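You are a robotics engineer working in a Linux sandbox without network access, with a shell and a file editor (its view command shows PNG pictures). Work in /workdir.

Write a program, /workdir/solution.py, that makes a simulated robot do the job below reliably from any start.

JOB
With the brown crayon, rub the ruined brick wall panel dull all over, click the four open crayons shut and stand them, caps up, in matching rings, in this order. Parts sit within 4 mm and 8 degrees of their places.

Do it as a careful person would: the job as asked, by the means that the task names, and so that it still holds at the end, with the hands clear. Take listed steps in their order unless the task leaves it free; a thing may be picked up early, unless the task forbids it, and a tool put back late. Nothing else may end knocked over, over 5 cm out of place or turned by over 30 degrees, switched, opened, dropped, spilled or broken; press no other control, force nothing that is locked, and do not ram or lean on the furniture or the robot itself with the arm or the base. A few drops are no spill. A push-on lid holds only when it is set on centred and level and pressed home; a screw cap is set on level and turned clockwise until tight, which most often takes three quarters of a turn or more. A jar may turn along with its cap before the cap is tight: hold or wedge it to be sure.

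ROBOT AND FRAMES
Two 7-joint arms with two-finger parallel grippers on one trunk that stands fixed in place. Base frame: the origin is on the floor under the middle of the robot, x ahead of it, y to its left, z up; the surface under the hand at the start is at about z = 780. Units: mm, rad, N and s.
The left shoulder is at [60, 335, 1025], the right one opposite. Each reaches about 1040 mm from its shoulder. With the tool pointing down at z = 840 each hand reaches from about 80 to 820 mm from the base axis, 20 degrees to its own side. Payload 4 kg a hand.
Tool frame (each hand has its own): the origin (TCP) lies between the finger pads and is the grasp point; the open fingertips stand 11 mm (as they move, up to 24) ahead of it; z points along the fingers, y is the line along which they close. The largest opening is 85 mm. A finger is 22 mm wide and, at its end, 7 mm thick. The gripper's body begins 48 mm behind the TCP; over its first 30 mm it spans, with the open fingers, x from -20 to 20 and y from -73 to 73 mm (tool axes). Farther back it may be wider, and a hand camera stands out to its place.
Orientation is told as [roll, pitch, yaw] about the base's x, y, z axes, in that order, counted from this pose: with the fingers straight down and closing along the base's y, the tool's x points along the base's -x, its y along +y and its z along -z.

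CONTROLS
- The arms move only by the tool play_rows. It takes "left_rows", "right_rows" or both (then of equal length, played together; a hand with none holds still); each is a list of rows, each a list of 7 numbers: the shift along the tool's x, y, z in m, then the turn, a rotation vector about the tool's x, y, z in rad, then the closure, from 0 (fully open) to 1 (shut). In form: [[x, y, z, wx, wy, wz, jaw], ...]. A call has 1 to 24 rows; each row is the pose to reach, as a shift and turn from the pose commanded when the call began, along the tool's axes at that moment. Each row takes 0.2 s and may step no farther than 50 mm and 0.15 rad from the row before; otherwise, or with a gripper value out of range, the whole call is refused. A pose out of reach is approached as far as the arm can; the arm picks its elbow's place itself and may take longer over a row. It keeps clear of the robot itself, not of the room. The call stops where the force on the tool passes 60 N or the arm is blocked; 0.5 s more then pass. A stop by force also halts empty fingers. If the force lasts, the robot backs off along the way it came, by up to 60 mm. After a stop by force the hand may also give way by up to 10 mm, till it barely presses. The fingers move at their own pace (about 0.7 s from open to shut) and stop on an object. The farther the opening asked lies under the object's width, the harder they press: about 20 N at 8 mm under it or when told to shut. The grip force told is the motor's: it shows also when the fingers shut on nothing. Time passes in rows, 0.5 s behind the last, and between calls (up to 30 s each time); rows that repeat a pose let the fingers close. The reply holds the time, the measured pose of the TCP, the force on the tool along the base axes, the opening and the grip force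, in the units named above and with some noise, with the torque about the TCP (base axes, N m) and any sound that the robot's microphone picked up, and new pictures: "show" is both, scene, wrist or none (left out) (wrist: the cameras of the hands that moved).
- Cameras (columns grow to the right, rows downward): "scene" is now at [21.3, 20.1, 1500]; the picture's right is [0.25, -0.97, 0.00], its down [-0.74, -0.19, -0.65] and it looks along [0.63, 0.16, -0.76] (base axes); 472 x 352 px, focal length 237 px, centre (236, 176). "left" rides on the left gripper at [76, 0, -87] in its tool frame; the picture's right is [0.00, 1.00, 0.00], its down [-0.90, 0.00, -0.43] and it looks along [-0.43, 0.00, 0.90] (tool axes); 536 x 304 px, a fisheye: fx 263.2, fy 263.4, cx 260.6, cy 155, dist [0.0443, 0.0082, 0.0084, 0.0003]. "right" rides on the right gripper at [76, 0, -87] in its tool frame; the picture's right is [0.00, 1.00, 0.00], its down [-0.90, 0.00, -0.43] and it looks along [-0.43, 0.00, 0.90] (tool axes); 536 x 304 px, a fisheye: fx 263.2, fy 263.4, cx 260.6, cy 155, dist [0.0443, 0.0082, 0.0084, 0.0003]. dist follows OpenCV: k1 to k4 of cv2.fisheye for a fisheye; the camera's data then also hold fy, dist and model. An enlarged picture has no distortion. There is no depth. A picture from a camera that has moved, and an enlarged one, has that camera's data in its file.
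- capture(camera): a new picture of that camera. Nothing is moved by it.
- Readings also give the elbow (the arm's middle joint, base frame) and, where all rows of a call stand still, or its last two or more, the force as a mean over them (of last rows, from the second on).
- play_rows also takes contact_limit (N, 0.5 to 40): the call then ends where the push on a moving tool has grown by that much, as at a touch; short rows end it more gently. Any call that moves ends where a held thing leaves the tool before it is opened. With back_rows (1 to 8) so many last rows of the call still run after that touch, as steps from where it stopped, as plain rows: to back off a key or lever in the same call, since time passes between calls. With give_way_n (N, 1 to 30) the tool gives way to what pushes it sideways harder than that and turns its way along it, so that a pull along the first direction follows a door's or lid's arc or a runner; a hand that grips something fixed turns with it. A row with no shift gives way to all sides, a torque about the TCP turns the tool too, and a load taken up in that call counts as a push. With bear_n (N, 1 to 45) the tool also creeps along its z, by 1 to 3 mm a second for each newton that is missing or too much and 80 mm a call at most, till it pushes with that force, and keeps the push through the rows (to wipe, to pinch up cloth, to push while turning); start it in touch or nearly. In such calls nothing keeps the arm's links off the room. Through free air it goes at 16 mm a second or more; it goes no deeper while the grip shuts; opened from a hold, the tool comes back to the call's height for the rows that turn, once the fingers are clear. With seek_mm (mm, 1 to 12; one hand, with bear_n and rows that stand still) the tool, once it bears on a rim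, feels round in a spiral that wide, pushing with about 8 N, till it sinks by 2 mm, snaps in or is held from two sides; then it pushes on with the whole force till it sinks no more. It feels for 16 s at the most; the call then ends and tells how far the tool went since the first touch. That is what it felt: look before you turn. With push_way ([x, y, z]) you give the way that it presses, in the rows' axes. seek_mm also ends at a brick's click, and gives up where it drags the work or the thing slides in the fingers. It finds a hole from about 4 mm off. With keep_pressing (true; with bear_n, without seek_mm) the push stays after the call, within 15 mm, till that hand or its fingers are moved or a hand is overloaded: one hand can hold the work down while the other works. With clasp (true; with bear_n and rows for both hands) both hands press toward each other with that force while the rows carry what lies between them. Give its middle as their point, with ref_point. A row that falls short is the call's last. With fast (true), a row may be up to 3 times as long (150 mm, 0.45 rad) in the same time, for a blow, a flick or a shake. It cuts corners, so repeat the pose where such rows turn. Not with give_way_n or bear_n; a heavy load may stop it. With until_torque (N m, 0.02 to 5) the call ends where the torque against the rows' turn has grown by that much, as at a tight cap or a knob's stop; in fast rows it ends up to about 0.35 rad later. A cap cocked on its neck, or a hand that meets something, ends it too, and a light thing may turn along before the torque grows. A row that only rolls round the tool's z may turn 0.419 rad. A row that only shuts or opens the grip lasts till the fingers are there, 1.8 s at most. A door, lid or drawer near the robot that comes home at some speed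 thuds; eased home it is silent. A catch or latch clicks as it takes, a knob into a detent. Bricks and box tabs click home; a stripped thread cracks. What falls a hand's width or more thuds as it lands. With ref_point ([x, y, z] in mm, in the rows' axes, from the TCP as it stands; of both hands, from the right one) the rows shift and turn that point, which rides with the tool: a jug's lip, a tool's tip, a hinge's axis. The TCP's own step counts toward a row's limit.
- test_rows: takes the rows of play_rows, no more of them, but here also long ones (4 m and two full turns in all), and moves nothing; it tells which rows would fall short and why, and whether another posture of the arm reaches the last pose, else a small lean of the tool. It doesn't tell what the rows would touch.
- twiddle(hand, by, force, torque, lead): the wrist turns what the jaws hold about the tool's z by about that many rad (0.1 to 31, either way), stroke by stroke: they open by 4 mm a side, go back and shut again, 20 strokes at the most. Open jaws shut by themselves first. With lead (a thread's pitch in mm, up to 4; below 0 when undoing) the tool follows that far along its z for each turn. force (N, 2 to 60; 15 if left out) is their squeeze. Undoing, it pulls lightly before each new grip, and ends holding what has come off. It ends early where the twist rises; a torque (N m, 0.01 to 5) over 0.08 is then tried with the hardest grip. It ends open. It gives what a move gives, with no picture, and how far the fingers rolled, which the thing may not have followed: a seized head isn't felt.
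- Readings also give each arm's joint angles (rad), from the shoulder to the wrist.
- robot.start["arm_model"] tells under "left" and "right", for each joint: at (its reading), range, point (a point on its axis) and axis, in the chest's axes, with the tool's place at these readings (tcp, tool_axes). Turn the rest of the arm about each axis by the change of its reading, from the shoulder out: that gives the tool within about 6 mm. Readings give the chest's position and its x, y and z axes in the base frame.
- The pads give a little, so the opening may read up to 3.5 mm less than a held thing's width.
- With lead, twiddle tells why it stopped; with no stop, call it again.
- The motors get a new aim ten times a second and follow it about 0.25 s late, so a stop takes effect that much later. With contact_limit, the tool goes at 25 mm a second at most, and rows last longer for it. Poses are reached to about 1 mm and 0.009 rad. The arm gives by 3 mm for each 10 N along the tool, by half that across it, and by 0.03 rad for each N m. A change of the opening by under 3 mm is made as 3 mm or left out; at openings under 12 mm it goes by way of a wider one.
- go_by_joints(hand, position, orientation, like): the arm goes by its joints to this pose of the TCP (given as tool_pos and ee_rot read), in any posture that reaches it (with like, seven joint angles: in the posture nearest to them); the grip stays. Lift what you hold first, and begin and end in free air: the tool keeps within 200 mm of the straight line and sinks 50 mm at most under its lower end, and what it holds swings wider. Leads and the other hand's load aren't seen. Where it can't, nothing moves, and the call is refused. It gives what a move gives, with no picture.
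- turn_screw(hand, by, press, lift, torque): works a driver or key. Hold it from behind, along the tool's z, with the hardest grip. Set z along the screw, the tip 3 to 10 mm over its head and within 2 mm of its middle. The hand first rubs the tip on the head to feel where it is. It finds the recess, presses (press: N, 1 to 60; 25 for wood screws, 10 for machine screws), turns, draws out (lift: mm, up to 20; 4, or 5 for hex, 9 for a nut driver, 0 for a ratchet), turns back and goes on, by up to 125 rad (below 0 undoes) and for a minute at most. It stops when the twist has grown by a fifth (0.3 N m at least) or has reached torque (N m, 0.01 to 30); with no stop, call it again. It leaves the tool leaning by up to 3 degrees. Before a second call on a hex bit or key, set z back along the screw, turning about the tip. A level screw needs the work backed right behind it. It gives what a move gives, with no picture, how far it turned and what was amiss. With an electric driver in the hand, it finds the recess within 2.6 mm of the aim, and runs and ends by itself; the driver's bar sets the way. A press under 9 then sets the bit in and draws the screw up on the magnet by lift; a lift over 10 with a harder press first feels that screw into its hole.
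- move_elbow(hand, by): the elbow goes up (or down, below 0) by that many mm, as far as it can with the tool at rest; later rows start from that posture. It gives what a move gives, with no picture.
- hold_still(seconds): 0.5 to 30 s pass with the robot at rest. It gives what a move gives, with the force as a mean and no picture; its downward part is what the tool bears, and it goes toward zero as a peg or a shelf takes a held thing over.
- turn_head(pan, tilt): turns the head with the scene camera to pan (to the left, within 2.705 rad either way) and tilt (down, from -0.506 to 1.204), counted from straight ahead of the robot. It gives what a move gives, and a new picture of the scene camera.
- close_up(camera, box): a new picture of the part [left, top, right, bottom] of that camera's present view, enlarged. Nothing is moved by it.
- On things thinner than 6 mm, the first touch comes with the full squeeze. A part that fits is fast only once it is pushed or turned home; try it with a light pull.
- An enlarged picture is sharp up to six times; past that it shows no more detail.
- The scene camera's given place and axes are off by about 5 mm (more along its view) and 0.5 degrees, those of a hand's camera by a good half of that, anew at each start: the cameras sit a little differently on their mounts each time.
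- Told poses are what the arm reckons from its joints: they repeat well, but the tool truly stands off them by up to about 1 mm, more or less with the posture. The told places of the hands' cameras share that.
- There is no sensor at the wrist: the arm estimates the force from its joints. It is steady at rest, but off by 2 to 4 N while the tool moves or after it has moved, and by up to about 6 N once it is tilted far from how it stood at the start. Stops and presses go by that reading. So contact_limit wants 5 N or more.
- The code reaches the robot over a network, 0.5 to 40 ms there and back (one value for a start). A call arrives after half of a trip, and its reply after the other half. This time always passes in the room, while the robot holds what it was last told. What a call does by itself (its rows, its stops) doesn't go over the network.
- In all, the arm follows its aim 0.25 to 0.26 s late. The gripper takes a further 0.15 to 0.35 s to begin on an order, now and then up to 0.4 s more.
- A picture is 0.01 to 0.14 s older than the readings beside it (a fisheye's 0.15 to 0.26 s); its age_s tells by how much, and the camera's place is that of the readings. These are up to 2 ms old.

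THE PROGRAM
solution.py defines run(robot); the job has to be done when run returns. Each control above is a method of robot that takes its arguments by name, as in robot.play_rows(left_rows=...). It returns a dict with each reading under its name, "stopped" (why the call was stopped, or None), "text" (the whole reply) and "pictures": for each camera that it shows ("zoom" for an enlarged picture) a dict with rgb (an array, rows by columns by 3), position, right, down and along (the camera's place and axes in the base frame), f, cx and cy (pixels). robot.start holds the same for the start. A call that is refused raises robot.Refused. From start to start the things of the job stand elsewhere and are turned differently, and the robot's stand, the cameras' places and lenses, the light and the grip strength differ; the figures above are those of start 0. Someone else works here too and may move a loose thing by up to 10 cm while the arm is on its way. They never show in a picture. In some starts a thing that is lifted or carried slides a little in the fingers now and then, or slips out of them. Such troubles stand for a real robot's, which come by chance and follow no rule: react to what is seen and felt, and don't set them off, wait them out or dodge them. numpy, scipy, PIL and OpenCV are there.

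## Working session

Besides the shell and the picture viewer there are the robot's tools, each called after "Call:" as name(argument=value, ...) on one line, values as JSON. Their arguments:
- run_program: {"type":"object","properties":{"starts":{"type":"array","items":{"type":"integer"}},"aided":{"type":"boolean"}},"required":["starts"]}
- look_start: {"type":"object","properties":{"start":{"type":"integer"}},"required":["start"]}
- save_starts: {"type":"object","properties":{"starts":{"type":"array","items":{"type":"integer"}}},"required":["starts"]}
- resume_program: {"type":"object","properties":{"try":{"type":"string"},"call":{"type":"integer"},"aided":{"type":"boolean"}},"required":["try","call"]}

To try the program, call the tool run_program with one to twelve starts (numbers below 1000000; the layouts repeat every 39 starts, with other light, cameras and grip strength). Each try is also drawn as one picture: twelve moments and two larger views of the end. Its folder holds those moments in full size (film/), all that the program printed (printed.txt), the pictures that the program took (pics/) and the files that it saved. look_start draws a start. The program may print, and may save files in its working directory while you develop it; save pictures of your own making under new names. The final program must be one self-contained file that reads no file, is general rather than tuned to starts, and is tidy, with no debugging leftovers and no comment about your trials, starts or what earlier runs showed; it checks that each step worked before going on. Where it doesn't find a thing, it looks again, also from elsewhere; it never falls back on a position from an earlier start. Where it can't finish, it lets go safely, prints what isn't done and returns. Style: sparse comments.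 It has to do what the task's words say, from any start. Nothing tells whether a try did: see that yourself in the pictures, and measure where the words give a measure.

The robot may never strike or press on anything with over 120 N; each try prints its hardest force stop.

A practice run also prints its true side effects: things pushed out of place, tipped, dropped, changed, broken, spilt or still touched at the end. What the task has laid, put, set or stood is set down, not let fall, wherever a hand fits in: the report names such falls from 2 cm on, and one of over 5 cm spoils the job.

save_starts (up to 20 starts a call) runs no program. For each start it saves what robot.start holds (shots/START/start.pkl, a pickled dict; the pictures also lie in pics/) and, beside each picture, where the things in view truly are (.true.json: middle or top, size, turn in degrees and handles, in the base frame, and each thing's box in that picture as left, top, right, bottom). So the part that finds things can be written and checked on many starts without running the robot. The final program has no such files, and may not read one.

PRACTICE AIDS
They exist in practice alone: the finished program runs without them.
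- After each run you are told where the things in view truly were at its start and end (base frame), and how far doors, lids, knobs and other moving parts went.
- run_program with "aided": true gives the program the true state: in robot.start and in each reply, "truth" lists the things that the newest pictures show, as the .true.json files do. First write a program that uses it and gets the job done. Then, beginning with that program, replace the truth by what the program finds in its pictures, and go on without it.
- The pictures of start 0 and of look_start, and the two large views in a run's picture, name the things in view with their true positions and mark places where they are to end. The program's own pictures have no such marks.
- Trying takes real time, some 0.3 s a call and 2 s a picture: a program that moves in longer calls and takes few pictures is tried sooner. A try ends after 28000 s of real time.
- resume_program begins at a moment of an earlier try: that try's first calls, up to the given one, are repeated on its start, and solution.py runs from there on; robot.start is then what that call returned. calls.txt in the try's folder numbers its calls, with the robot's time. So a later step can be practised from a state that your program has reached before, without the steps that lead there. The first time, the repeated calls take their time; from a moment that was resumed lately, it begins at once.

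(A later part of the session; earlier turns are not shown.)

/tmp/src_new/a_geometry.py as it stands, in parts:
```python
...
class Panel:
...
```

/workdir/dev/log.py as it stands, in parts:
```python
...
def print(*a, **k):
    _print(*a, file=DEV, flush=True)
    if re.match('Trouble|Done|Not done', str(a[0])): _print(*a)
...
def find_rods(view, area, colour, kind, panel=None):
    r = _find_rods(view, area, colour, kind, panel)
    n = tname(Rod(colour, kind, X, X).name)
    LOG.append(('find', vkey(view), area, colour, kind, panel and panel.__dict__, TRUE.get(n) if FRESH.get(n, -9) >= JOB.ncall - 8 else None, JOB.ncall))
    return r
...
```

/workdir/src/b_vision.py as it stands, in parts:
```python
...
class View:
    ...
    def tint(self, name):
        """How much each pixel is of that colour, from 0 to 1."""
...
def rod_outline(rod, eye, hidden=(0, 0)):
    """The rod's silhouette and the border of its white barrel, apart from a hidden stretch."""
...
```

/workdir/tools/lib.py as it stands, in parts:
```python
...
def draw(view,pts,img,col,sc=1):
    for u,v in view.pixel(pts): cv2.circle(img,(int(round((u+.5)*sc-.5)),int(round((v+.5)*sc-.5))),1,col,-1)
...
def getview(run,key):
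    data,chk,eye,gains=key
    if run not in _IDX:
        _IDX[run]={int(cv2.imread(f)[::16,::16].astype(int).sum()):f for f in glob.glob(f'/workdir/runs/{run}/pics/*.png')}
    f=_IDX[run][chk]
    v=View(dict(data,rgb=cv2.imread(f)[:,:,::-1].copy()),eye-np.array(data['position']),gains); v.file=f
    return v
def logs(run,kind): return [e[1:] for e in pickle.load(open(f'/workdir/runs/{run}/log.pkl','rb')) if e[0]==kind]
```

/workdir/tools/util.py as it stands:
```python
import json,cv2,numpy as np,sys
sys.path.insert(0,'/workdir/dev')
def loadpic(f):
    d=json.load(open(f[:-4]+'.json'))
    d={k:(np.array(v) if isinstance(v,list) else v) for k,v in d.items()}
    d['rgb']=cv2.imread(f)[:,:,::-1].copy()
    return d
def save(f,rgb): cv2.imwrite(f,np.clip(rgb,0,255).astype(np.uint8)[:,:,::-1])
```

View /workdir/runs/038_start160/film.png

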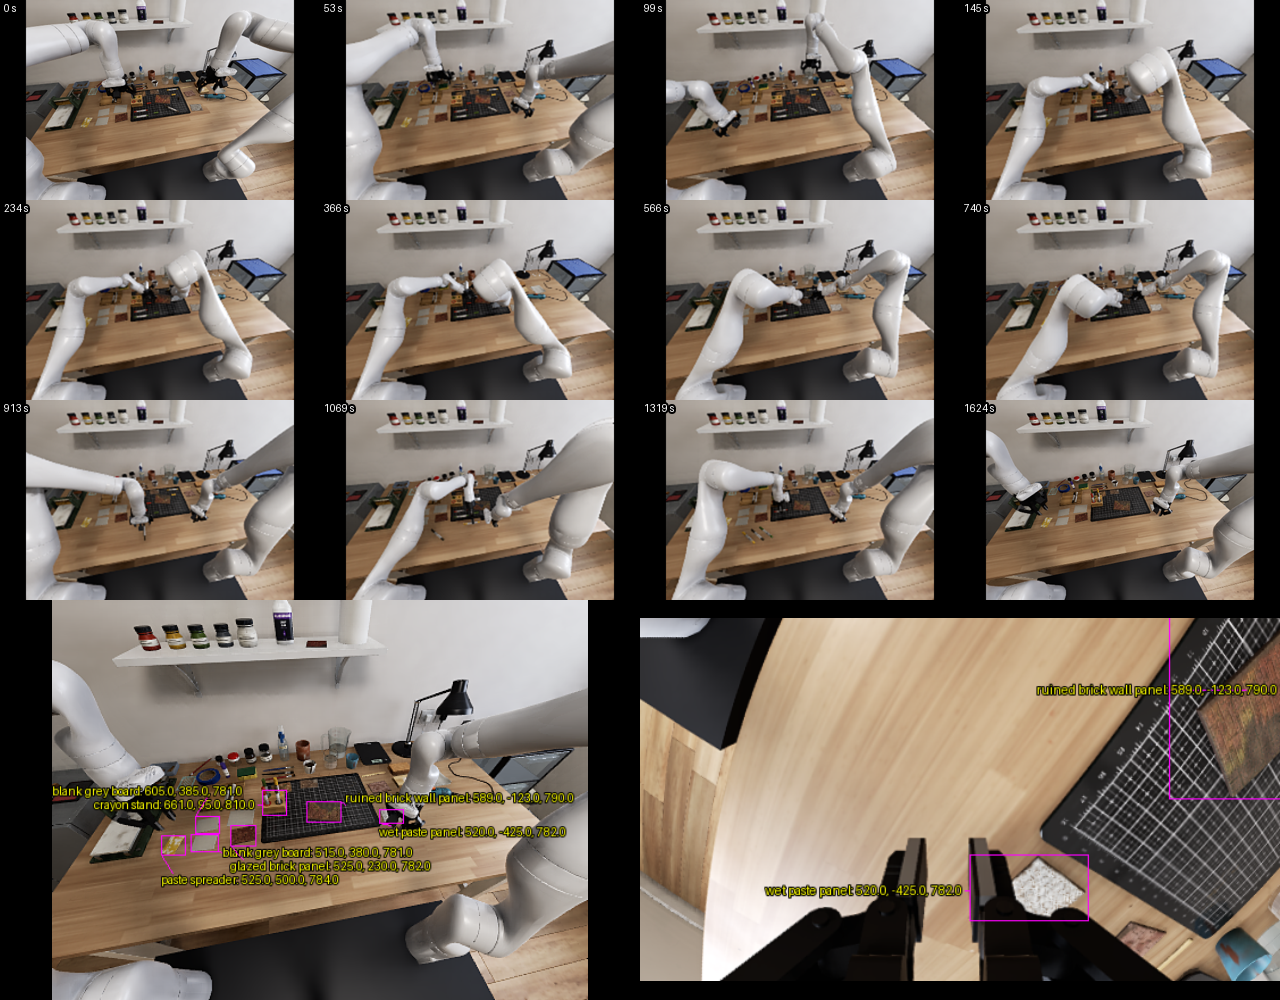

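```bash
cd /workdir; grep -n "panel\|stays\|==" runs/038_start160/dev.txt | cut -c1-200 | head -50; echo; grep -B12 -A14 "SHORT" runs/038_start162/dev.txt | cut -c1-260; cat tools/pv6.py
```

```text
9:[31 80s] note panel  [ 663.8 -145.5  793. ] 76.0 err [ 0.8 -0.5]
15:[40 100s] == rub right
19:[58 130s] look left panel True sc 1.00 [ 665.  -142.5  793. ] 75.7 err [2.  2.5]
21:[63 139s] stays True [ 665.7 -142.3  793. ] 75.8 err [1.7 2.7]
28:[98 242s] stays True [ 665.7 -143.5  793. ] 75.9 err [1.7 2.5]
33:[127 336s] stays True [ 665.9 -144.1  793. ] 75.9 err [0.9 1.9]
38:[156 430s] stays True [ 665.9 -144.1  793. ] 75.8 err [0.9 1.9]
41:[160 435s] == lay right
44:[171 458s] == rub left
48:[189 492s] look right panel True sc 0.96 [ 662.5 -145.7  793. ] 76.3 err [-1.5 -1.7]
50:[194 500s] stays True [ 663.  -143.9  793. ] 76.1 err [-1.   0.1]
57:[229 603s] stays True [ 662.8 -144.3  793. ] 76.3 err [-1.2 -0.3]
62:[258 698s] stays True [ 662.9 -144.2  793. ] 76.3 err [-1.1 -0.2]
67:[287 793s] stays True [ 663.  -143.8  793. ] 76.4 err [-1.   0.2]
70:[291 798s] == lay left
74:[307 830s] == cap brown
86:[342 868s] == lay right
107:[402 954s] == lay left
110:[414 977s] == cap yellow
118:[432 1006s] == lay right
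140:[495 1095s] == lay left
143:[507 1116s] == cap green
149:[521 1134s] == lay right
169:[581 1222s] == lay left
172:[593 1243s] == cap red
178:[609 1268s] == lay right
200:[673 1357s] == lay left
203:[685 1379s] == stand_up green
215:[718 1428s] == stand_up yellow
228:[759 1501s] == stand_up red
243:[802 1565s] == stand_up brown

[376 920s] noreach right hand would fall short: row 8, 9, 10, 11, 12 (row 8: joint 7 at its end (1 is at the shoulder); short by 16.0 mm and 1.501 rad; another posture o
[380 927s] look right yellow crayon True sc 0.89 [ 825.7 -172.1  793.5] -90 err [-2.1 -0.4  0.4] axerr [0.  0.2 0. ]
[384 935s]   feel right True short [-0.2  0.6 11.2] z 812.9 F [ 2.   0.  -0.2] [2.7 0.5 1.2] 
[386 937s]   feel right True short [-0.1  0.6 11. ] z 812.7 F [3.1 0.9 0.3] [ 2.6  0.5 -0.1] 
[389 941s] took right yellow crayon roll 0.17 gap 14.8 21.9 [-0.6 -0.  20.4] [-10.  -0.  -0.] q [ 0.2  1.4 -0.1  0.   0.2  1.5  1.4]
[389 941s] == lay right
[390 941s] noreach right hand would fall short: row 1 (row 1: joint 4 at its end (1 is at the shoulder); short by 7.0 mm and 0.0 rad; another posture of the arm reaches 
[391 941s] noreach right hand would fall short: row 1 (row 1: joint 4 at its end (1 is at the shoulder); short by 6.0 mm and 0.0 rad; another posture of the arm reaches 
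[392 941s] noreach right hand would fall short: row 1 (row 1: joint 4 at its end (1 is at the shoulder); short by 8.0 mm and 0.0 rad; another posture of the arm reaches 
[393 941s] noreach right hand would fall short: row 1 (row 1: joint 4 at its end (1 is at the shoulder); short by 5.0 mm and 0.0 rad; another posture of the arm reaches 
[394 941s] noreach right hand would fall short: row 1 (row 1: joint 4 at its end (1 is at the shoulder); short by 8.0 mm and 0.0 rad; another posture of the arm reaches 
[395 941s] noreach right hand would fall short: row 1 (row 1: joint 4 at its end (1 is at the shoulder); short by 6.0 mm and 0.0 rad; another posture of the arm reaches 
[396 942s] SHORT right at [ 820.8 -171.8  838.6] for [369.4  50.  835.9] q [ 0.2  1.4 -0.1  0.   0.2  1.5  1.4] ['g', 'cap', 'bring_within_reach', 'g', 'lay', 'travel']
Trouble: the right hand did not get there: it fell short.
[396 942s] == let_go 
[398 944s] == lay right
[401 950s]    held yellow crayon n1 sc 0.90 prior-true [ 1.8 -0.5  0.8  0.   0.1] fit-true [ 2.2 -0.6  1.6  1.6  0. ] 
[403 953s]   feel right True short [ 0.8  0.8 13.6] z 807.7 F [1.7 0.2 3.1] [2.2 0.4 0.8] 
[407 958s] == cap yellow
[411 964s] noreach right hand would fall short: row 8, 9, 10, 11, 12 (row 8: joint 7 at its end (1 is at the shoulder); short by 13.0 mm and 1.379 rad; another posture o
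[412 964s] noreach right hand would fall short: row 8, 9, 10, 11, 12 (row 8: joint 7 at its end (1 is at the shoulder); short by 13.0 mm and 1.379 rad; another posture o
[416 971s] look right yellow cap True sc 0.97 [ 750.8 -161.5  793.5] -89 err [-1.5 -0.2  0.5] tilt 90/90 yaw 90.0
[420 977s]   feel right True short [-0.2  0.5 12.3] z 814.3 F [0.3 1.  0.6] [ 2.6 -0.3  0.6] 
[423 981s] took right yellow cap roll 0.0 gap 14.8 21.5 [-0.   0.  22.1] [-10.  -0.   0.] q [ 0.2  1.2  0.   0.4 -0.   1.5  1.4]
[423 981s] == lay right
[426 986s]    held yellow cap n1 sc 0.89 prior-true [ 0.4 -0.5  0.7  0.9 -0. ] fit-true [ 3.1 -1.5  1.5  3.8 -0.1] 
[428 988s]   feel right True short [ 0.3 -0.2 12.7] z 809.5 F [ 1.8 -0.2  2. ] [3.1 3.3 1.7] 
exec(open('/workdir/tools/lib.py').read())
import re,os
rows=[]
for run in sys.argv[1:]:
    t=open(f'/workdir/runs/{run}/dev.txt').read()
    st=re.findall(r'stays \w+ \[\s*(\S+)\s+(\S+)\s+\S+\s*\] (\S+)',t)[-1]
    P=Panel(np.array([float(st[0]),float(st[1]),793.]),math.radians(float(st[2])))
    u,v=np.meshgrid(np.arange(78,-78,-0.36),np.arange(60,-60,-0.36))
    for side in ('left','right'):
      ims=[]
      for f in sorted(glob.glob(f'/workdir/runs/{run}/pics/*_{side}.png')):
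        V=View(loadpic(f))
        if V.eye[2]<950 and apart(V.eye,P.centre)<230 and V.sees(P.centre):
            im=np.uint8(np.clip(V.sample(V.rgb,P.at(u,v))*1.25,0,1)*255).copy()
            cv2.putText(im,run[4:]+' '+os.path.basename(f)[:5],(2,12),0,0.45,(255,255,0),1); ims.append(im)
      ims=(ims+[ims[0]*0]*4)[:4]; rows.append(np.hstack(ims))
cv2.imwrite('/tmp/pv.png',np.vstack(rows)[:,:,::-1])
```

```bash
cd /workdir; sed -n 66,135p runs/038_start160/dev.txt | cut -c1-220; ls runs/038_start160/ runs/038_start160/film; python3 - <<'E'
import pickle,sys
exec(open('/workdir/tools/lib.py').read())
E
ls runs/038_start160/pics | head -80 | tr '\n' ' '
```

```text
[285 791s]   bear 852.8/1 852.8/2 852.8/1 852.9/1 852.5/0 852.7/-0 852.5/1 852.3/3 852.4/1 852.3/-1 852.5/1 852.3/1 852.1/0 852.3/2 852.3/1 852.4/1 852.1/2 851.9/1 852.2/2 852.0/2 851.8/2 851.9/-0
[287 793s] stays True [ 663.  -143.8  793. ] 76.4 err [-1.   0.2]
[287 793s]   q [ 0.4  0.9 -0.3  1.4  1.4  0.2  1.8] [-0.4  0.9 -0.4  1.7 -1.   0.6  2.2]
[290 795s]    held brown crayon n2 sc 0.70 prior-true [ 2.2 -1.2  0.4 -0.1 -0.8] fit-true [ 0.4 -0.6  0.5 -3.5 -1.3] 27.5
[291 798s] == lay left
[296 811s]    held brown crayon n1 sc 1.00 prior-true [ 1.5 -0.2  0.5 -0.  -0. ] fit-true [-0.3 -0.8  0.3  0.  -0.4] 27.5
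[298 814s]   feel left True short [ 0.  -0.6 14.4] z 804.8 F [-1.6 -0.2 -0.8] [-1.7  0.7  1.2] 
[307 830s] redness right (670, -200) [[6, 6, 7, 7, 6], [10, 7, 10, 12, 8], [7, 10, 8, 12, 11], [6, 11, 12, 10, 10], [10, 13, 11, 12, 9]]
[307 830s] == cap brown
[314 840s] look right brown cap False sc 0.64 [ 629.3 -290.2  793.5] -56 err [ 0.3 -0.6 12.5] tilt 0/90 yaw -90.0
[315 840s] noreach right hand would fall short: row 9, 10, 11, 12 (row 9: joint 7 at its end (1 is at the shoulder); short by 1.0 mm and 1.396 rad; another posture of th
[316 840s] noreach right hand would fall short: row 9, 10, 11, 12 (row 9: joint 7 at its end (1 is at the shoulder); short by 1.0 mm and 1.396 rad; another posture of th
[317 840s] noreach right hand would fall short: row 9, 10, 11, 12 (row 9: joint 7 at its end (1 is at the shoulder); short by 1.0 mm and 1.396 rad; another posture of th
[321 844s] look right brown cap False sc 0.62 [ 632.5 -295.7  793.5] 122 err [-6.1 -1.1 12.5] tilt 0/90 yaw -90.0
[325 849s] look right brown cap False sc 0.51 [ 630.5 -292.9  793.5] -65 err [-2.7 -1.1 12.5] tilt 0/90 yaw -90.0
[326 849s] noreach right hand would fall short: row 9, 10, 11, 12 (row 9: joint 7 at its end (1 is at the shoulder); short by 0.0 mm and 1.239 rad; another posture of th
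[330 853s] look right brown cap False sc 0.56 [ 631.1 -296.2  793.5] 115 err [-6.  -1.6 12.5] tilt 0/90 yaw -90.0
[334 858s] look right brown cap True sc 0.56 [ 631.6 -296.3  793.5] 117 err [-6.5 -1.2 12.5] tilt 0/90 yaw -90.0
[339 865s]   feel right True short [ 0.2 -0.2  7.5] z 809.5 F [0.2 0.1 1.4] [-1.5 -0.9  3.5] 
[342 868s] took right brown cap roll 0.0 gap 14.8 21.8 [-0.3 -0.  17. ] [10.  0.  0.] q [-0.   0.8 -0.1  1.3  0.1  1.   1.9]
[342 868s] == lay right
[345 873s]    held brown cap n1 sc 0.00 prior-true [ -2.1 -16.3  -0.8  57.3   0. ] fit-true [  0.8 -23.   -0.   56.6   0.3] 27.5
[347 876s]   feel right True short [-0.6  0.2 13.6] z 804.1 F [-0.8  0.6  3.3] [0.4 1.  3.1] 
[355 886s] look right brown cap False sc 0.88 [ 364.4 -129.8  800. ] UP err [-0.4  0.2  0. ] tilt 0/0 yaw -26.0
[359 890s] look right brown cap True sc 0.60 [ 364.2 -130.7  800. ] UP err [-0.6 -0.4 -0. ] tilt 0/0 yaw -26.0
[366 900s]   feel right False short [ 0.  -0.7 -0.1] z 818.9 F [-1.7 -2.1  2.3] [-1.1 -1.2  1.4] 
[368 903s] took right brown cap roll 0.0 gap 14.8 21.7 [ 5.6  0.  20. ] [6.4 0.  7.6] q [1.3 0.6 0.2 2.2 0.9 0.8 0.6]
[374 913s] look left brown crayon True sc 0.93 [369.5  49.5 787.5] 179 err [ 0.5  0.5 -0.5] axerr [-0.   0.6  0. ]
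[380 922s]   feel left True short [0.2 0.4 7.1] z 803.1 F [-3.9  0.4  0.4] [-2.6 -2.2  0.1] 
[383 925s] took left brown crayon roll 0.0 gap 14.0 21.6 [-7.8 -0.  16.5] [10.  0. -0.] q [ 0.2  0.7 -0.7  1.9  0.6  0.8  1.8]
[387 936s]    held brown crayon n1 sc 0.93 prior-true [-0.5 -0.5 -0.9 -0.2  0.1] fit-true [ 0.8 -0.6 -0.7  0.3  0.1] 27.5
[388 936s]    held brown cap n1 sc 0.99 prior-true [-1.1  0.2 -0.5 -0.4  0.1] fit-true [-0.2  1.  -0.4  0.3  0.1] 27.5
[392 939s]    held brown crayon n2 sc 0.93 prior-true [ 0.8 -1.2 -0.2  0.4  0. ] fit-true [-0.3  0.1 -0.3  0.9  0. ] 27.5
[392 939s]    held brown cap n2 sc 0.83 prior-true [-0.2  0.6 -0.4  0.1 -0. ] fit-true [-0.   0.4 -1.1 -0.8  1.1] 27.5
[395 943s]    held brown crayon n2 sc 0.92 prior-true [-0.2  0.1 -0.3  0.9  0. ] fit-true [ 0.1  0.4 -0.2  0.1  0.1] 27.5
[395 943s]    held brown cap n2 sc 0.79 prior-true [ 0.1  0.6 -1.1 -0.8  0.3] fit-true [ 0.4  0.2 -0.9 -0.1 -0.2] 27.5
[396 945s]   q [ 0.4  1.3 -0.5  0.8 -0.1  1.9  0.9] [-0.8  1.2 -1.2  2.4 -0.7 -0.2  2.6]
[397 947s]   feel right False short [-0.2  0.4 -0.2] z 841.9 F [ 1.9 -1.1  4.7] [ 1.1 -0.7  5.1] mouth 45.6 FL [-1.6  2.4  0.3]
[398 948s]   feel right False short [-0.2 -1.  -0.1] z 841.9 F [ 1.1 -0.7  5.1] [ 1.6 -4.4  5.3] mouth 35.7 FL [-1.6  4.  -0.1]
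[399 950s] heard snap
[399 950s]   feel right True short [  1.8 -20.8  -0.6] z 841.3 F [ 1.6 -4.4  5.3] [ 2.4 -0.8  3.1] mouth 34.7 FL [-1.9  1.3  0.4]
[402 954s] == lay left
[408 969s]    held brown crayon n1 sc 0.95 prior-true [0.9 0.6 0.1 0.2 0. ] fit-true [ 0.   0.2 -0.2  0.7  0. ] 27.5
[410 972s]   feel left True short [ 0.7  0.5 13.9] z 804.9 F [-2.6  0.4 -0.4] [-3.1 -0.3 -0.2] 
[414 977s] == cap yellow
[417 986s] noreach right hand would fall short: row 8, 9, 10, 11, 12 (row 8: joint 7 at its end (1 is at the shoulder); short by 14.0 mm and 1.553 rad; another posture o
[418 986s] noreach right hand would fall short: row 9, 10 (row 9: joint 4 at its end (1 is at the shoulder); short by 5.0 mm and 0.0 rad; another posture of the arm reac
[419 986s] noreach right hand would fall short: row 8, 9, 10, 11, 12 (row 8: joint 7 at its end (1 is at the shoulder); short by 13.0 mm and 1.466 rad; another posture o
[423 992s] look right yellow crayon True sc 0.90 [ 774.  -271.5  793.5] -90 err [-1.5 -1.   0.4] axerr [0.  0.5 0. ]
[427 1000s]   feel right True short [ 0.5 -0.   9.3] z 811.2 F [-0.3  0.1  2.1] [-2.1 -0.7  3.5] 
[429 1003s]   feel right True short [ 0.2 -0.2  9.5] z 811.4 F [-1.7 -0.4  3.1] [-2.  -0.5  3.2] 
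[432 1006s] took right yellow crayon roll 0.1 gap 14.4 21.9 [ 0.3 -0.  18.7] [-10.   0.   0.] q [-0.   1.1 -0.3  0.7  0.3  1.3  1.4]
[432 1006s] == lay right
[435 1011s]    held yellow crayon n1 sc 0.86 prior-true [0.8 0.4 1.  0.3 0.3] fit-true [1.2 0.3 1.  1.3 0.4] 
[437 1014s]   feel right True short [ 0.6  0.2 14.5] z 806.8 F [-0.1  0.3  3.4] [-0.4 -0.4  4.2] 
[446 1026s] look right yellow cap True sc 0.99 [ 699.5 -261.2  793.5] -90 err [1.3 0.5 0.5] tilt 90/90 yaw 90.0
[450 1032s]   feel right True short [ 0.  -0.2  7.3] z 809.3 F [-0.1  0.6  1.5] [0.6 0.4 4.8] 
[453 1036s] took right yellow cap roll 0.0 gap 14.8 21.8 [ 7.7 -0.  17. ] [10.   0.  -0.1] q [ 0.3  1.   0.4  1.  -0.4  1.2 -1.5]
[460 1051s] look left yellow crayon True sc 0.93 [371.5  49.5 787.5] 180 err [-0.5  0.5 -0.5] axerr [-0.   0.3  0. ]
[464 1058s]   feel left True short [-0.1 -0.   7. ] z 803.0 F [-1.7 -0.2 -0.5] [-2.6  0.3  2.2] 
[467 1061s] took left yellow crayon roll 0.0 gap 14.4 21.4 [-7.2  0.  16.5] [10. -0.  0.] q [ 0.4  0.6 -0.5  1.9  0.4  0.7  2. ]
[471 1070s]    held yellow crayon n1 sc 0.84 prior-true [-1.6 -0.4 -0.3  0.2 -0.3] fit-true [-0.8 -0.4 -0.1  0.2 -0.3] 
[472 1070s]    held yellow cap n1 sc 0.83 prior-true [-1.2 -0.7 -1.3  0.  -0. ] fit-true [-3.1  0.7 -1.2  0.9 -0. ] 
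[478 1075s]    held yellow crayon n2 sc 0.56 prior-true [-0.2 -0.6 -0.3  0.1 -0.4] fit-true [ 2.4  2.3 -0.1 -0.2 -0.4] 
[478 1075s]    held yellow cap n2 sc 0.36 prior-true [-2.9  1.6 -0.5  0.2 -0.1] fit-true [-1.9  1.1 -1.2 -1.9  0.5] 
[483 1081s]    held yellow crayon n2 sc 0.62 prior-true [ 2.4  2.3 -0.  -0.2 -0.4] fit-true [ 1.6  1.4 -0.1 -1.  -0.4] 
[483 1081s]    held yellow cap n2 sc 0.36 prior-true [-2.1  0.8 -1.6 -1.3  0.5] fit-true [-2.2  0.5 -0.8 -0.5  0.1] 
[486 1083s]    held yellow crayon n2 sc 0.61 prior-true [ 1.6  1.3 -0.1 -1.  -0.4] fit-true [ 1.8  1.4 -0.1 -0.9 -0.3] 
[486 1083s]    held yellow cap n2 sc 0.34 prior-true [-1.6  0.5 -0.5 -0.5  0.2] fit-true [-1.8  1.1 -1.  -0.8  0.1] 
[489 1086s]   q [ 0.5  1.2 -0.3  0.7 -0.2  1.9  0.9] [0.9 0.4 0.1 2.2 0.6 0.4 0.3]
runs/038_start160/:
calls.txt
ck_171.pkl
ck_307.pkl
ck_40.pkl
ck_414.pkl
ck_507.pkl
ck_593.pkl
ck_685.pkl
ck_718.pkl
ck_759.pkl
ck_802.pkl
dev.txt
film
film.png
log.pkl
pics
printed.txt
solution.py

runs/038_start160/film:
00_0s.png
01_53s.png
02_99s.png
03_145s.png
04_234s.png
05_366s.png
06_566s.png
07_740s.png
08_913s.png
09_1069s.png
10_1319s.png
11_1624s.png
000_left.json 000_left.png 000_right.json 000_right.png 000_scene.json 000_scene.png 004_zoom.json 004_zoom.png 008_left.json 008_left.png 012_zoom.json 012_zoom.png 016_right.json 016_right.png 022_left.json 022_left.png 023_zoom.json 023_zoom.png 024_zoom.json 024_zoom.png 025_zoom.json 025_zoom.png 027_zoom.json 027_zoom.png 029_zoom.json 029_zoom.png 031_zoom.json 031_zoom.png 032_zoom.json 032_zoom.png 033_zoom.json 033_zoom.png 035_zoom.json 035_zoom.png 036_zoom.json 036_zoom.png 043_right.json 043_right.png 044_zoom.json 044_zoom.png 045_zoom.json 045_zoom.png 047_zoom.json 047_zoom.png 048_zoom.json 048_zoom.png 050_zoom.json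 050_zoom.png 051_zoom.json 051_zoom.png 055_right.json 055_right.png 056_zoom.json 056_zoom.png 063_zoom.json 063_zoom.png 078_zoom.json 078_zoom.png 084_left.json 084_left.png 093_zoom.json 093_zoom.png 094_zoom.json 094_zoom.png 128_left.json 128_left.png 130_zoom.json 130_zoom.png 131_zoom.json 131_zoom.png 163_left.json 163_left.png 165_zoom.json 165_zoom.png 166_zoom.json 166_zoom.png 196_left.json 196_left.png 199_zoom.json 199_zoom.png 
```

```bash
cd /workdir; cat runs/038_start160/calls.txt | sed -n 300,345p | cut -c1-150; ls runs/038_start160/pics/*.png | sed -n 50,85p | tr '\n' ' '; cat tools/tv.py; cat tools/mont.py
```

```text
300 816.4 s play_rows
301 817.7 s play_rows
302 818.8 s play_rows
303 823.6 s play_rows
304 829.4 s play_rows
305 830.3 s play_rows
306 830.4 s capture
307 830.4 s close_up
308 835.3 s play_rows
309 835.4 s test_rows
310 835.5 s test_rows
311 835.5 s test_rows
312 838.7 s play_rows
313 839.6 s play_rows
314 839.7 s close_up
315 839.9 s test_rows
316 840.0 s test_rows
317 840.1 s test_rows
318 840.2 s test_rows
319 843.4 s play_rows
320 844.3 s play_rows
321 844.3 s close_up
322 844.7 s test_rows
323 847.9 s play_rows
324 848.8 s play_rows
325 848.8 s close_up
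326 849.2 s test_rows
327 849.2 s test_rows
328 852.4 s play_rows
329 853.3 s play_rows
330 853.4 s close_up
331 853.7 s test_rows
332 856.9 s play_rows
333 857.8 s play_rows
334 857.9 s close_up
335 859.6 s play_rows
336 860.9 s play_rows
337 861.9 s play_rows
338 862.8 s play_rows
339 864.9 s play_rows
340 865.9 s play_rows
341 867.2 s play_rows
342 868.5 s play_rows
343 868.6 s test_rows
344 873.3 s play_rows
345 873.4 s close_up
runs/038_start160/pics/279_zoom.png runs/038_start160/pics/307_right.png runs/038_start160/pics/309_zoom.png runs/038_start160/pics/310_zoom.png runs/038_start160/pics/339_right.png runs/038_start160/pics/341_zoom.png runs/038_start160/pics/342_zoom.png runs/038_start160/pics/348_zoom.png runs/038_start160/pics/359_right.png runs/038_start160/pics/360_zoom.png runs/038_start160/pics/367_zoom.png runs/038_start160/pics/374_zoom.png runs/038_start160/pics/378_zoom.png runs/038_start160/pics/383_zoom.png runs/038_start160/pics/387_zoom.png runs/038_start160/pics/399_zoom.png runs/038_start160/pics/409_zoom.png runs/038_start160/pics/413_zoom.png runs/038_start160/pics/428_zoom.png runs/038_start160/pics/442_zoom.png runs/038_start160/pics/443_zoom.png runs/038_start160/pics/446_zoom.png runs/038_start160/pics/447_zoom.png runs/038_start160/pics/449_zoom.png runs/038_start160/pics/450_zoom.png runs/038_start160/pics/464_zoom.png runs/038_start160/pics/479_zoom.png runs/038_start160/pics/491_zoom.png runs/038_start160/pics/503_zoom.png runs/038_start160/pics/517_zoom.png runs/038_start160/pics/529_zoom.png runs/038_start160/pics/530_zoom.png runs/038_start160/pics/535_zoom.png runs/038_start160/pics/536_zoom.png runs/038_start160/pics/540_zoom.png runs/038_start160/pics/541_zoom.png exec(open('/workdir/tools/lib.py').read())
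ims=[]
for a in sys.argv[1:]:
    run,pic=a.split(':')
    for key,area,colour,kind,panel,T,n in logs(run,'find'):
        v=getview(run,key)
        if not v.file.split('/')[-1].startswith(pic): continue
        r=sorted(find_rods(v,area,colour,kind,panel and Panel(**panel)),key=lambda t:-t[0])
        im=np.ascontiguousarray(np.uint8(np.clip(v.rgb,0,1)*255))
        for (s,x),c in zip(r[:2],((0,255,0),(0,255,255))):
            draw(v,rod_outline(x,v.eye)[0],im,c)
            print(a,colour,kind,round(float(s),2),x.centre,x.axis,T and T['centre'],[(t,round(float(q),2)) for t,q in section_scores(v,x,1.5)])
        ims.append(cv2.resize(np.vstack([im,np.uint8(np.dstack([v.tint(colour)]*3)*255)]),(400,800),interpolation=cv2.INTER_AREA)); break
save('/workdir/view/a.png',np.hstack(ims))
import sys,cv2,numpy as np
out=sys.argv[1]; cols=int(sys.argv[2]); sc=float(sys.argv[3]); fs=sys.argv[4:]
ims=[cv2.imread(f) for f in fs]
ims=[cv2.resize(i,None,fx=sc,fy=sc,interpolation=cv2.INTER_CUBIC if sc>1 else cv2.INTER_AREA) for i in ims]
H=max(i.shape[0] for i in ims);W=max(i.shape[1] for i in ims)
rows=(len(ims)+cols-1)//cols
M=np.zeros((H*rows,W*cols,3),np.uint8)
for k,i in enumerate(ims):
    y,x=k//cols*H,k%cols*W
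    M[y:y+i.shape[0],x:x+i.shape[1]]=i
    cv2.putText(M,fs[k].split('/')[-1][:-4],(x+3,y+14),0,0.45,(0,255,255),1)
cv2.imwrite(out,M)
```

```bash
cd /workdir; R=runs/038_start160; python3 tools/mont.py view/a.png 4 0.6 $R/pics/359_right.png $R/pics/360_zoom.png $R/pics/367_zoom.png $R/pics/374_zoom.png $R/pics/378_zoom.png $R/pics/383_zoom.png $R/pics/387_zoom.png $R/pics/399_zoom.png; python3 tools/mont.py view/b.png 3 0.9 $R/film/07* $R/film/08* $R/film/09* $R/film/10* $R/film/11*; python3 -c "
import cv2; print(cv2.imread('view/a.png').shape)"; cat tools/lib.py
```

```text
(644, 1288, 3)
import sys,pickle,time,glob
sys.path[:0]=['/workdir/tools','/workdir/dev']
exec(''.join(open('/workdir/src/'+f).read() for f in ('a_geometry.py','b_vision.py','c_things.py')))
from util import loadpic, save
np.set_printoptions(precision=2,suppress=True,linewidth=170)
def held_logs(run):
    out=[]
    for e in pickle.load(open(f'/workdir/runs/{run}/log.pkl','rb')):
        if e[0]!='held': continue
        _,h,p,R,vs,search,T=e
        views=[]
        for data,eye,gl,gr in vs:
            v=View(data,eye-np.array(data['position']),1.0); views.append(v)
        out.append((Rod(**h),p,R,views,search,T))
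    return out
def true_rod(rod,T):
    n=rod.name.replace(' cap',' crayon cap'); t=T.get(n)
    if not t: return None
    k=T.get(rod.colour+' crayon twist knob')
    ax=np.array(k['axis'],float) if k and rod.kind!='cap' else rod.axis
    return replace(rod,centre=np.array(t['centre'],float),axis=unit(ax))
def draw(view,pts,img,col,sc=1):
    for u,v in view.pixel(pts): cv2.circle(img,(int(round((u+.5)*sc-.5)),int(round((v+.5)*sc-.5))),1,col,-1)
_IDX={}
def getview(run,key):
    data,chk,eye,gains=key
    if run not in _IDX:
        _IDX[run]={int(cv2.imread(f)[::16,::16].astype(int).sum()):f for f in glob.glob(f'/workdir/runs/{run}/pics/*.png')}
    f=_IDX[run][chk]
    v=View(dict(data,rgb=cv2.imread(f)[:,:,::-1].copy()),eye-np.array(data['position']),gains); v.file=f
    return v
def logs(run,kind): return [e[1:] for e in pickle.load(open(f'/workdir/runs/{run}/log.pkl','rb')) if e[0]==kind]
```

View /workdir/view/a.png

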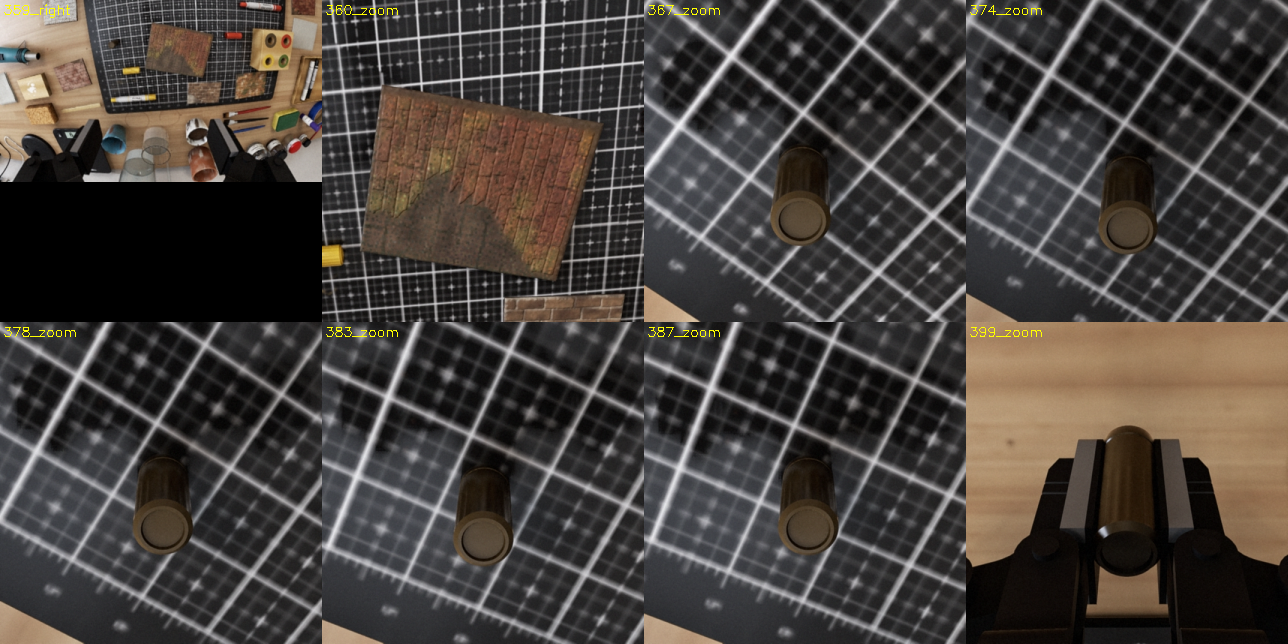

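View /workdir/view/b.png

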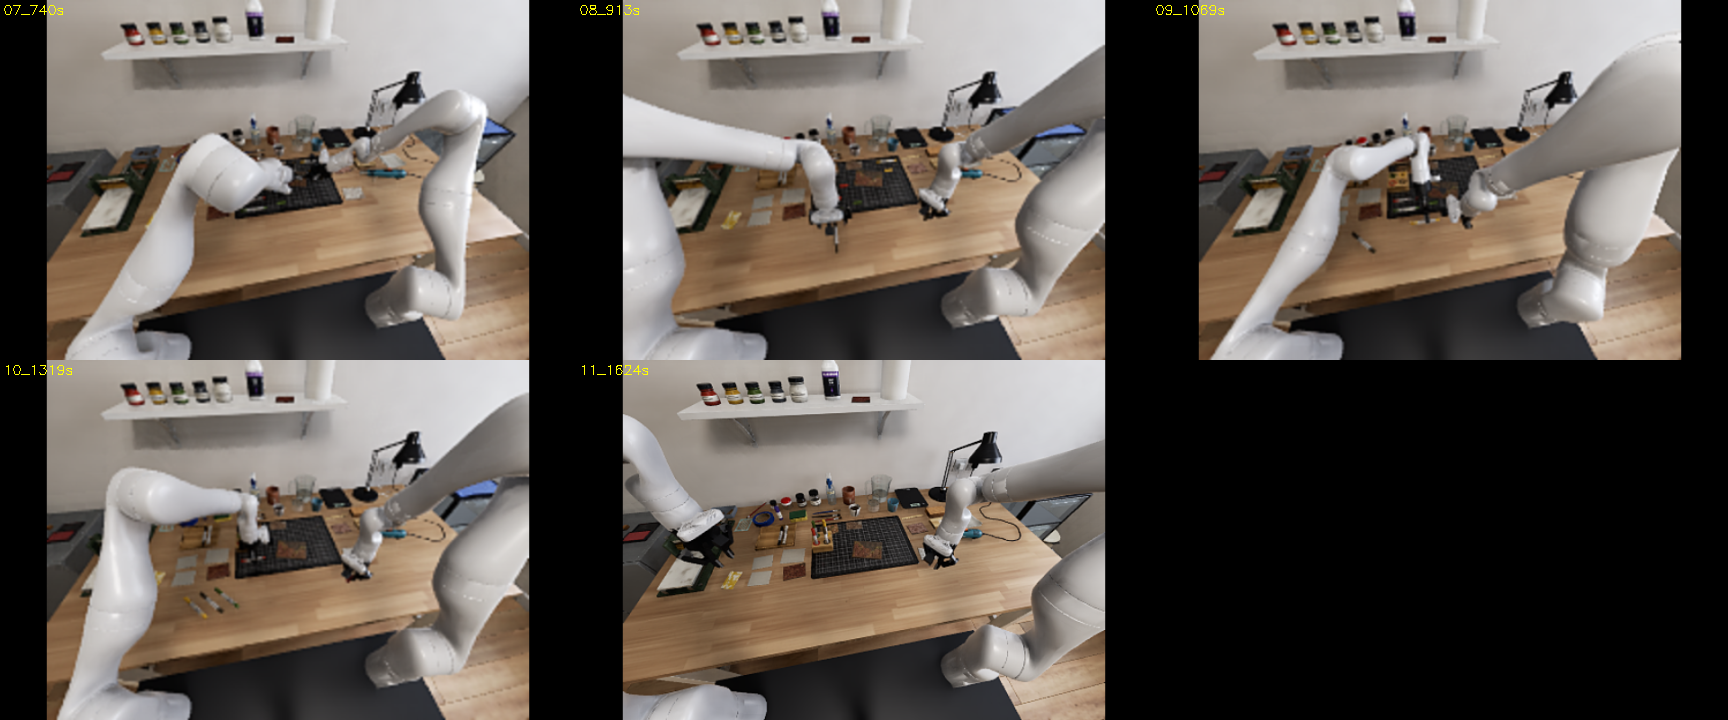

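```bash
cd /workdir; cat > /tmp/t1.py <<'E'
exec(open('/workdir/tools/lib.py').read())
run='038_start160'
ims=[]
for key,area,colour,kind,panel,T,n in logs(run,'find'):
    if colour!='brown' or kind!='cap': continue
    v=getview(run,key)
    if 'zoom' not in v.file: continue
    r=sorted(find_rods(v,area,colour,kind,panel and Panel(**panel)),key=lambda t:-t[0])
    print(v.file[-12:],n,[(round(float(s),2),'UP' if x.upright else 'ly') for s,x in r[:5]])
    im=np.ascontiguousarray(np.uint8(np.clip(v.rgb,0,1)*255))
    up=[x for s,x in r if x.upright][:1]; ly=[x for s,x in r if not x.upright][:1]
    for x,c in zip(up+ly,((0,255,0),(0,255,255))): draw(v,rod_outline(x,v.eye)[0],im,c)
    ims.append(cv2.resize(np.vstack([im,np.uint8(np.dstack([v.tint(colour)]*3)*255)]),(300,600),interpolation=cv2.INTER_AREA))
save('/workdir/view/a.png',np.hstack(ims[:6]))
E
python3 /tmp/t1.py; cat tools/evall.py tools/evcmp.py
```

```text
031_zoom.png 22 [(0.58, 'ly'), (0.27, 'ly'), (0.22, 'UP'), (0.2, 'UP'), (0.14, 'ly')]
032_zoom.png 23 [(0.23, 'ly'), (0.21, 'UP'), (0.21, 'ly'), (0.2, 'ly'), (0.18, 'ly')]
033_zoom.png 24 [(0.44, 'ly'), (0.41, 'UP'), (0.36, 'ly'), (0.27, 'UP'), (0.26, 'ly')]
050_zoom.png 35 [(0.73, 'ly'), (0.51, 'UP')]
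367_zoom.png 314 [(0.64, 'ly'), (0.47, 'UP')]
374_zoom.png 321 [(0.62, 'ly'), (0.51, 'UP')]
378_zoom.png 325 [(0.51, 'ly'), (0.47, 'UP')]
383_zoom.png 330 [(0.56, 'ly'), (0.56, 'UP')]
387_zoom.png 334 [(0.56, 'ly'), (0.52, 'UP')]
409_zoom.png 355 [(0.88, 'UP'), (0.63, 'ly'), (0.58, 'ly')]
413_zoom.png 359 [(0.8, 'UP'), (0.63, 'ly')]
import sys,pickle,glob,time,os
SRC=sys.argv[1]; TAG=sys.argv[2]; KINDS=sys.argv[3].split(','); PAT=sys.argv[4:]
exec(open('/workdir/tools/lib.py').read().replace("'/workdir/src/'",repr(SRC+'/')))
from multiprocessing import Pool
cv2.setNumThreads(1)
def one(run):
    out={}
    for i,e in enumerate(pickle.load(open(f'/workdir/runs/{run}/log.pkl','rb'))):
        if e[0] not in KINDS: continue
        try:
            if e[0]=='find':
                _,key,area,colour,kind,panel,T,n=e
                v=getview(run,key)
                if 'zoom' not in v.file and 'wide' not in KINDS: continue
                r=sorted(find_rods(v,area,colour,kind,panel and Panel(**panel)),key=lambda t:-t[0])
                out[run,i]=('find',n,v.file,colour,kind,T and (T['centre'],T['tilt'],T['yaw']),[(float(s),x.centre,x.axis) for s,x in r[:6]],area)
            if e[0]=='held':
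                _,h,p,R,vs,search,T,n=e
                vv=[getview(run,k) for k in vs]
                s,x=fit_held(Rod(**h),p,R,vv,search)
                out[run,i]=('held',n,[v.file for v in vv],h['colour'],h['kind'],T and (T['centre'],T['axis']),(float(s),x.centre,x.axis))
            if e[0]=='ring':
                _,keys,centre,colour,T,n=e
                vv=[getview(run,k) for k in keys]
                out[run,i]=('ring',n,[v.file for v in vv],colour,[fit_ring(v,centre,colour) for v in vv])
        except KeyError: pass
    return out
runs=sorted(d.split('/')[-2] for p in PAT for d in glob.glob(f'/workdir/runs/{p}*/log.pkl'))
t0=time.time(); res={}
with Pool(2) as P:
    for o in P.imap_unordered(one,runs): res.update(o)
pickle.dump(res,open(f'/tmp/ev_{TAG}.pkl','wb')); print(len(res),time.time()-t0)
import sys,pickle,numpy as np,math
from collections import defaultdict
np.set_printoptions(precision=2,suppress=True,linewidth=170)
A,B=(pickle.load(open(f'/tmp/ev_{t}.pkl','rb')) for t in sys.argv[1:3])
def findq(e):
    _,n,f,colour,kind,T,r,area=e
    if not T: return None
    c=np.array(T[0]); mid=np.array([area[0]+area[1],area[2]+area[3]])/2
    inside=np.linalg.norm(c[:2]-mid)<15
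    good=[s for s,p,a in r if np.linalg.norm(p[:2]-c[:2])<4.5]
    bad=[s for s,p,a in r if np.linalg.norm(p[:2]-c[:2])>=4.5]
    return inside,max(good,default=0),max(bad,default=0)
S=defaultdict(list)
for k in sorted(A):
    if k not in B: continue
    a,b=A[k],B[k]
    if a[0]=='find':
        qa,qb=findq(a),findq(b)
        if not qa: continue
        if qa[0]: S['find',a[3],a[4]].append((qa[1],qb[1],qa[1]-qa[2],qb[1]-qb[2]))
        if (qa[0] and (min(qa[1],qb[1])<0.55 or min(qa[1]-qa[2],qb[1]-qb[2])<0.1)) or (not qa[0] and max(qa[2],qb[2])>0.5):
            print(k[0],a[2][-12:-4],a[3],a[4],'in' if qa[0] else 'out',np.array(qa[1:]),np.array(qb[1:]))
    if a[0]=='held':
        T=a[5]; ea=eb=0
        if T:
            s=-61 if a[4]=='shut' else 20 if a[4]=='cap' else 56
            ea,eb=(np.linalg.norm(np.cross(x[1]+s*x[2]-T[0]-s*T[1],T[1])) for x in (a[6],b[6]))
        S['held',a[3],a[4],len(a[2])].append((a[6][0],b[6][0],-ea,-eb))
        if min(a[6][0],b[6][0])<0.35 or abs(ea-eb)>1.2: print(k[0],a[2][0][-12:-4],'held',a[3],a[4],len(a[2]),np.array([a[6][0],b[6][0],ea,eb]))
    if a[0]=='ring':
        sa,sb=(min(s for s,p in x[4]) for x in (a,b))
        S['ring',a[3]].append((sa,sb,0,0))
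        if min(sa,sb)<0.6: print(k[0],a[2][0][-12:-4],'ring',a[3],np.array([sa,sb]))
for k in sorted(S):
    v=np.array(S[k]); print(k,len(v),'mean',v.mean(0),'min',v.min(0))
```

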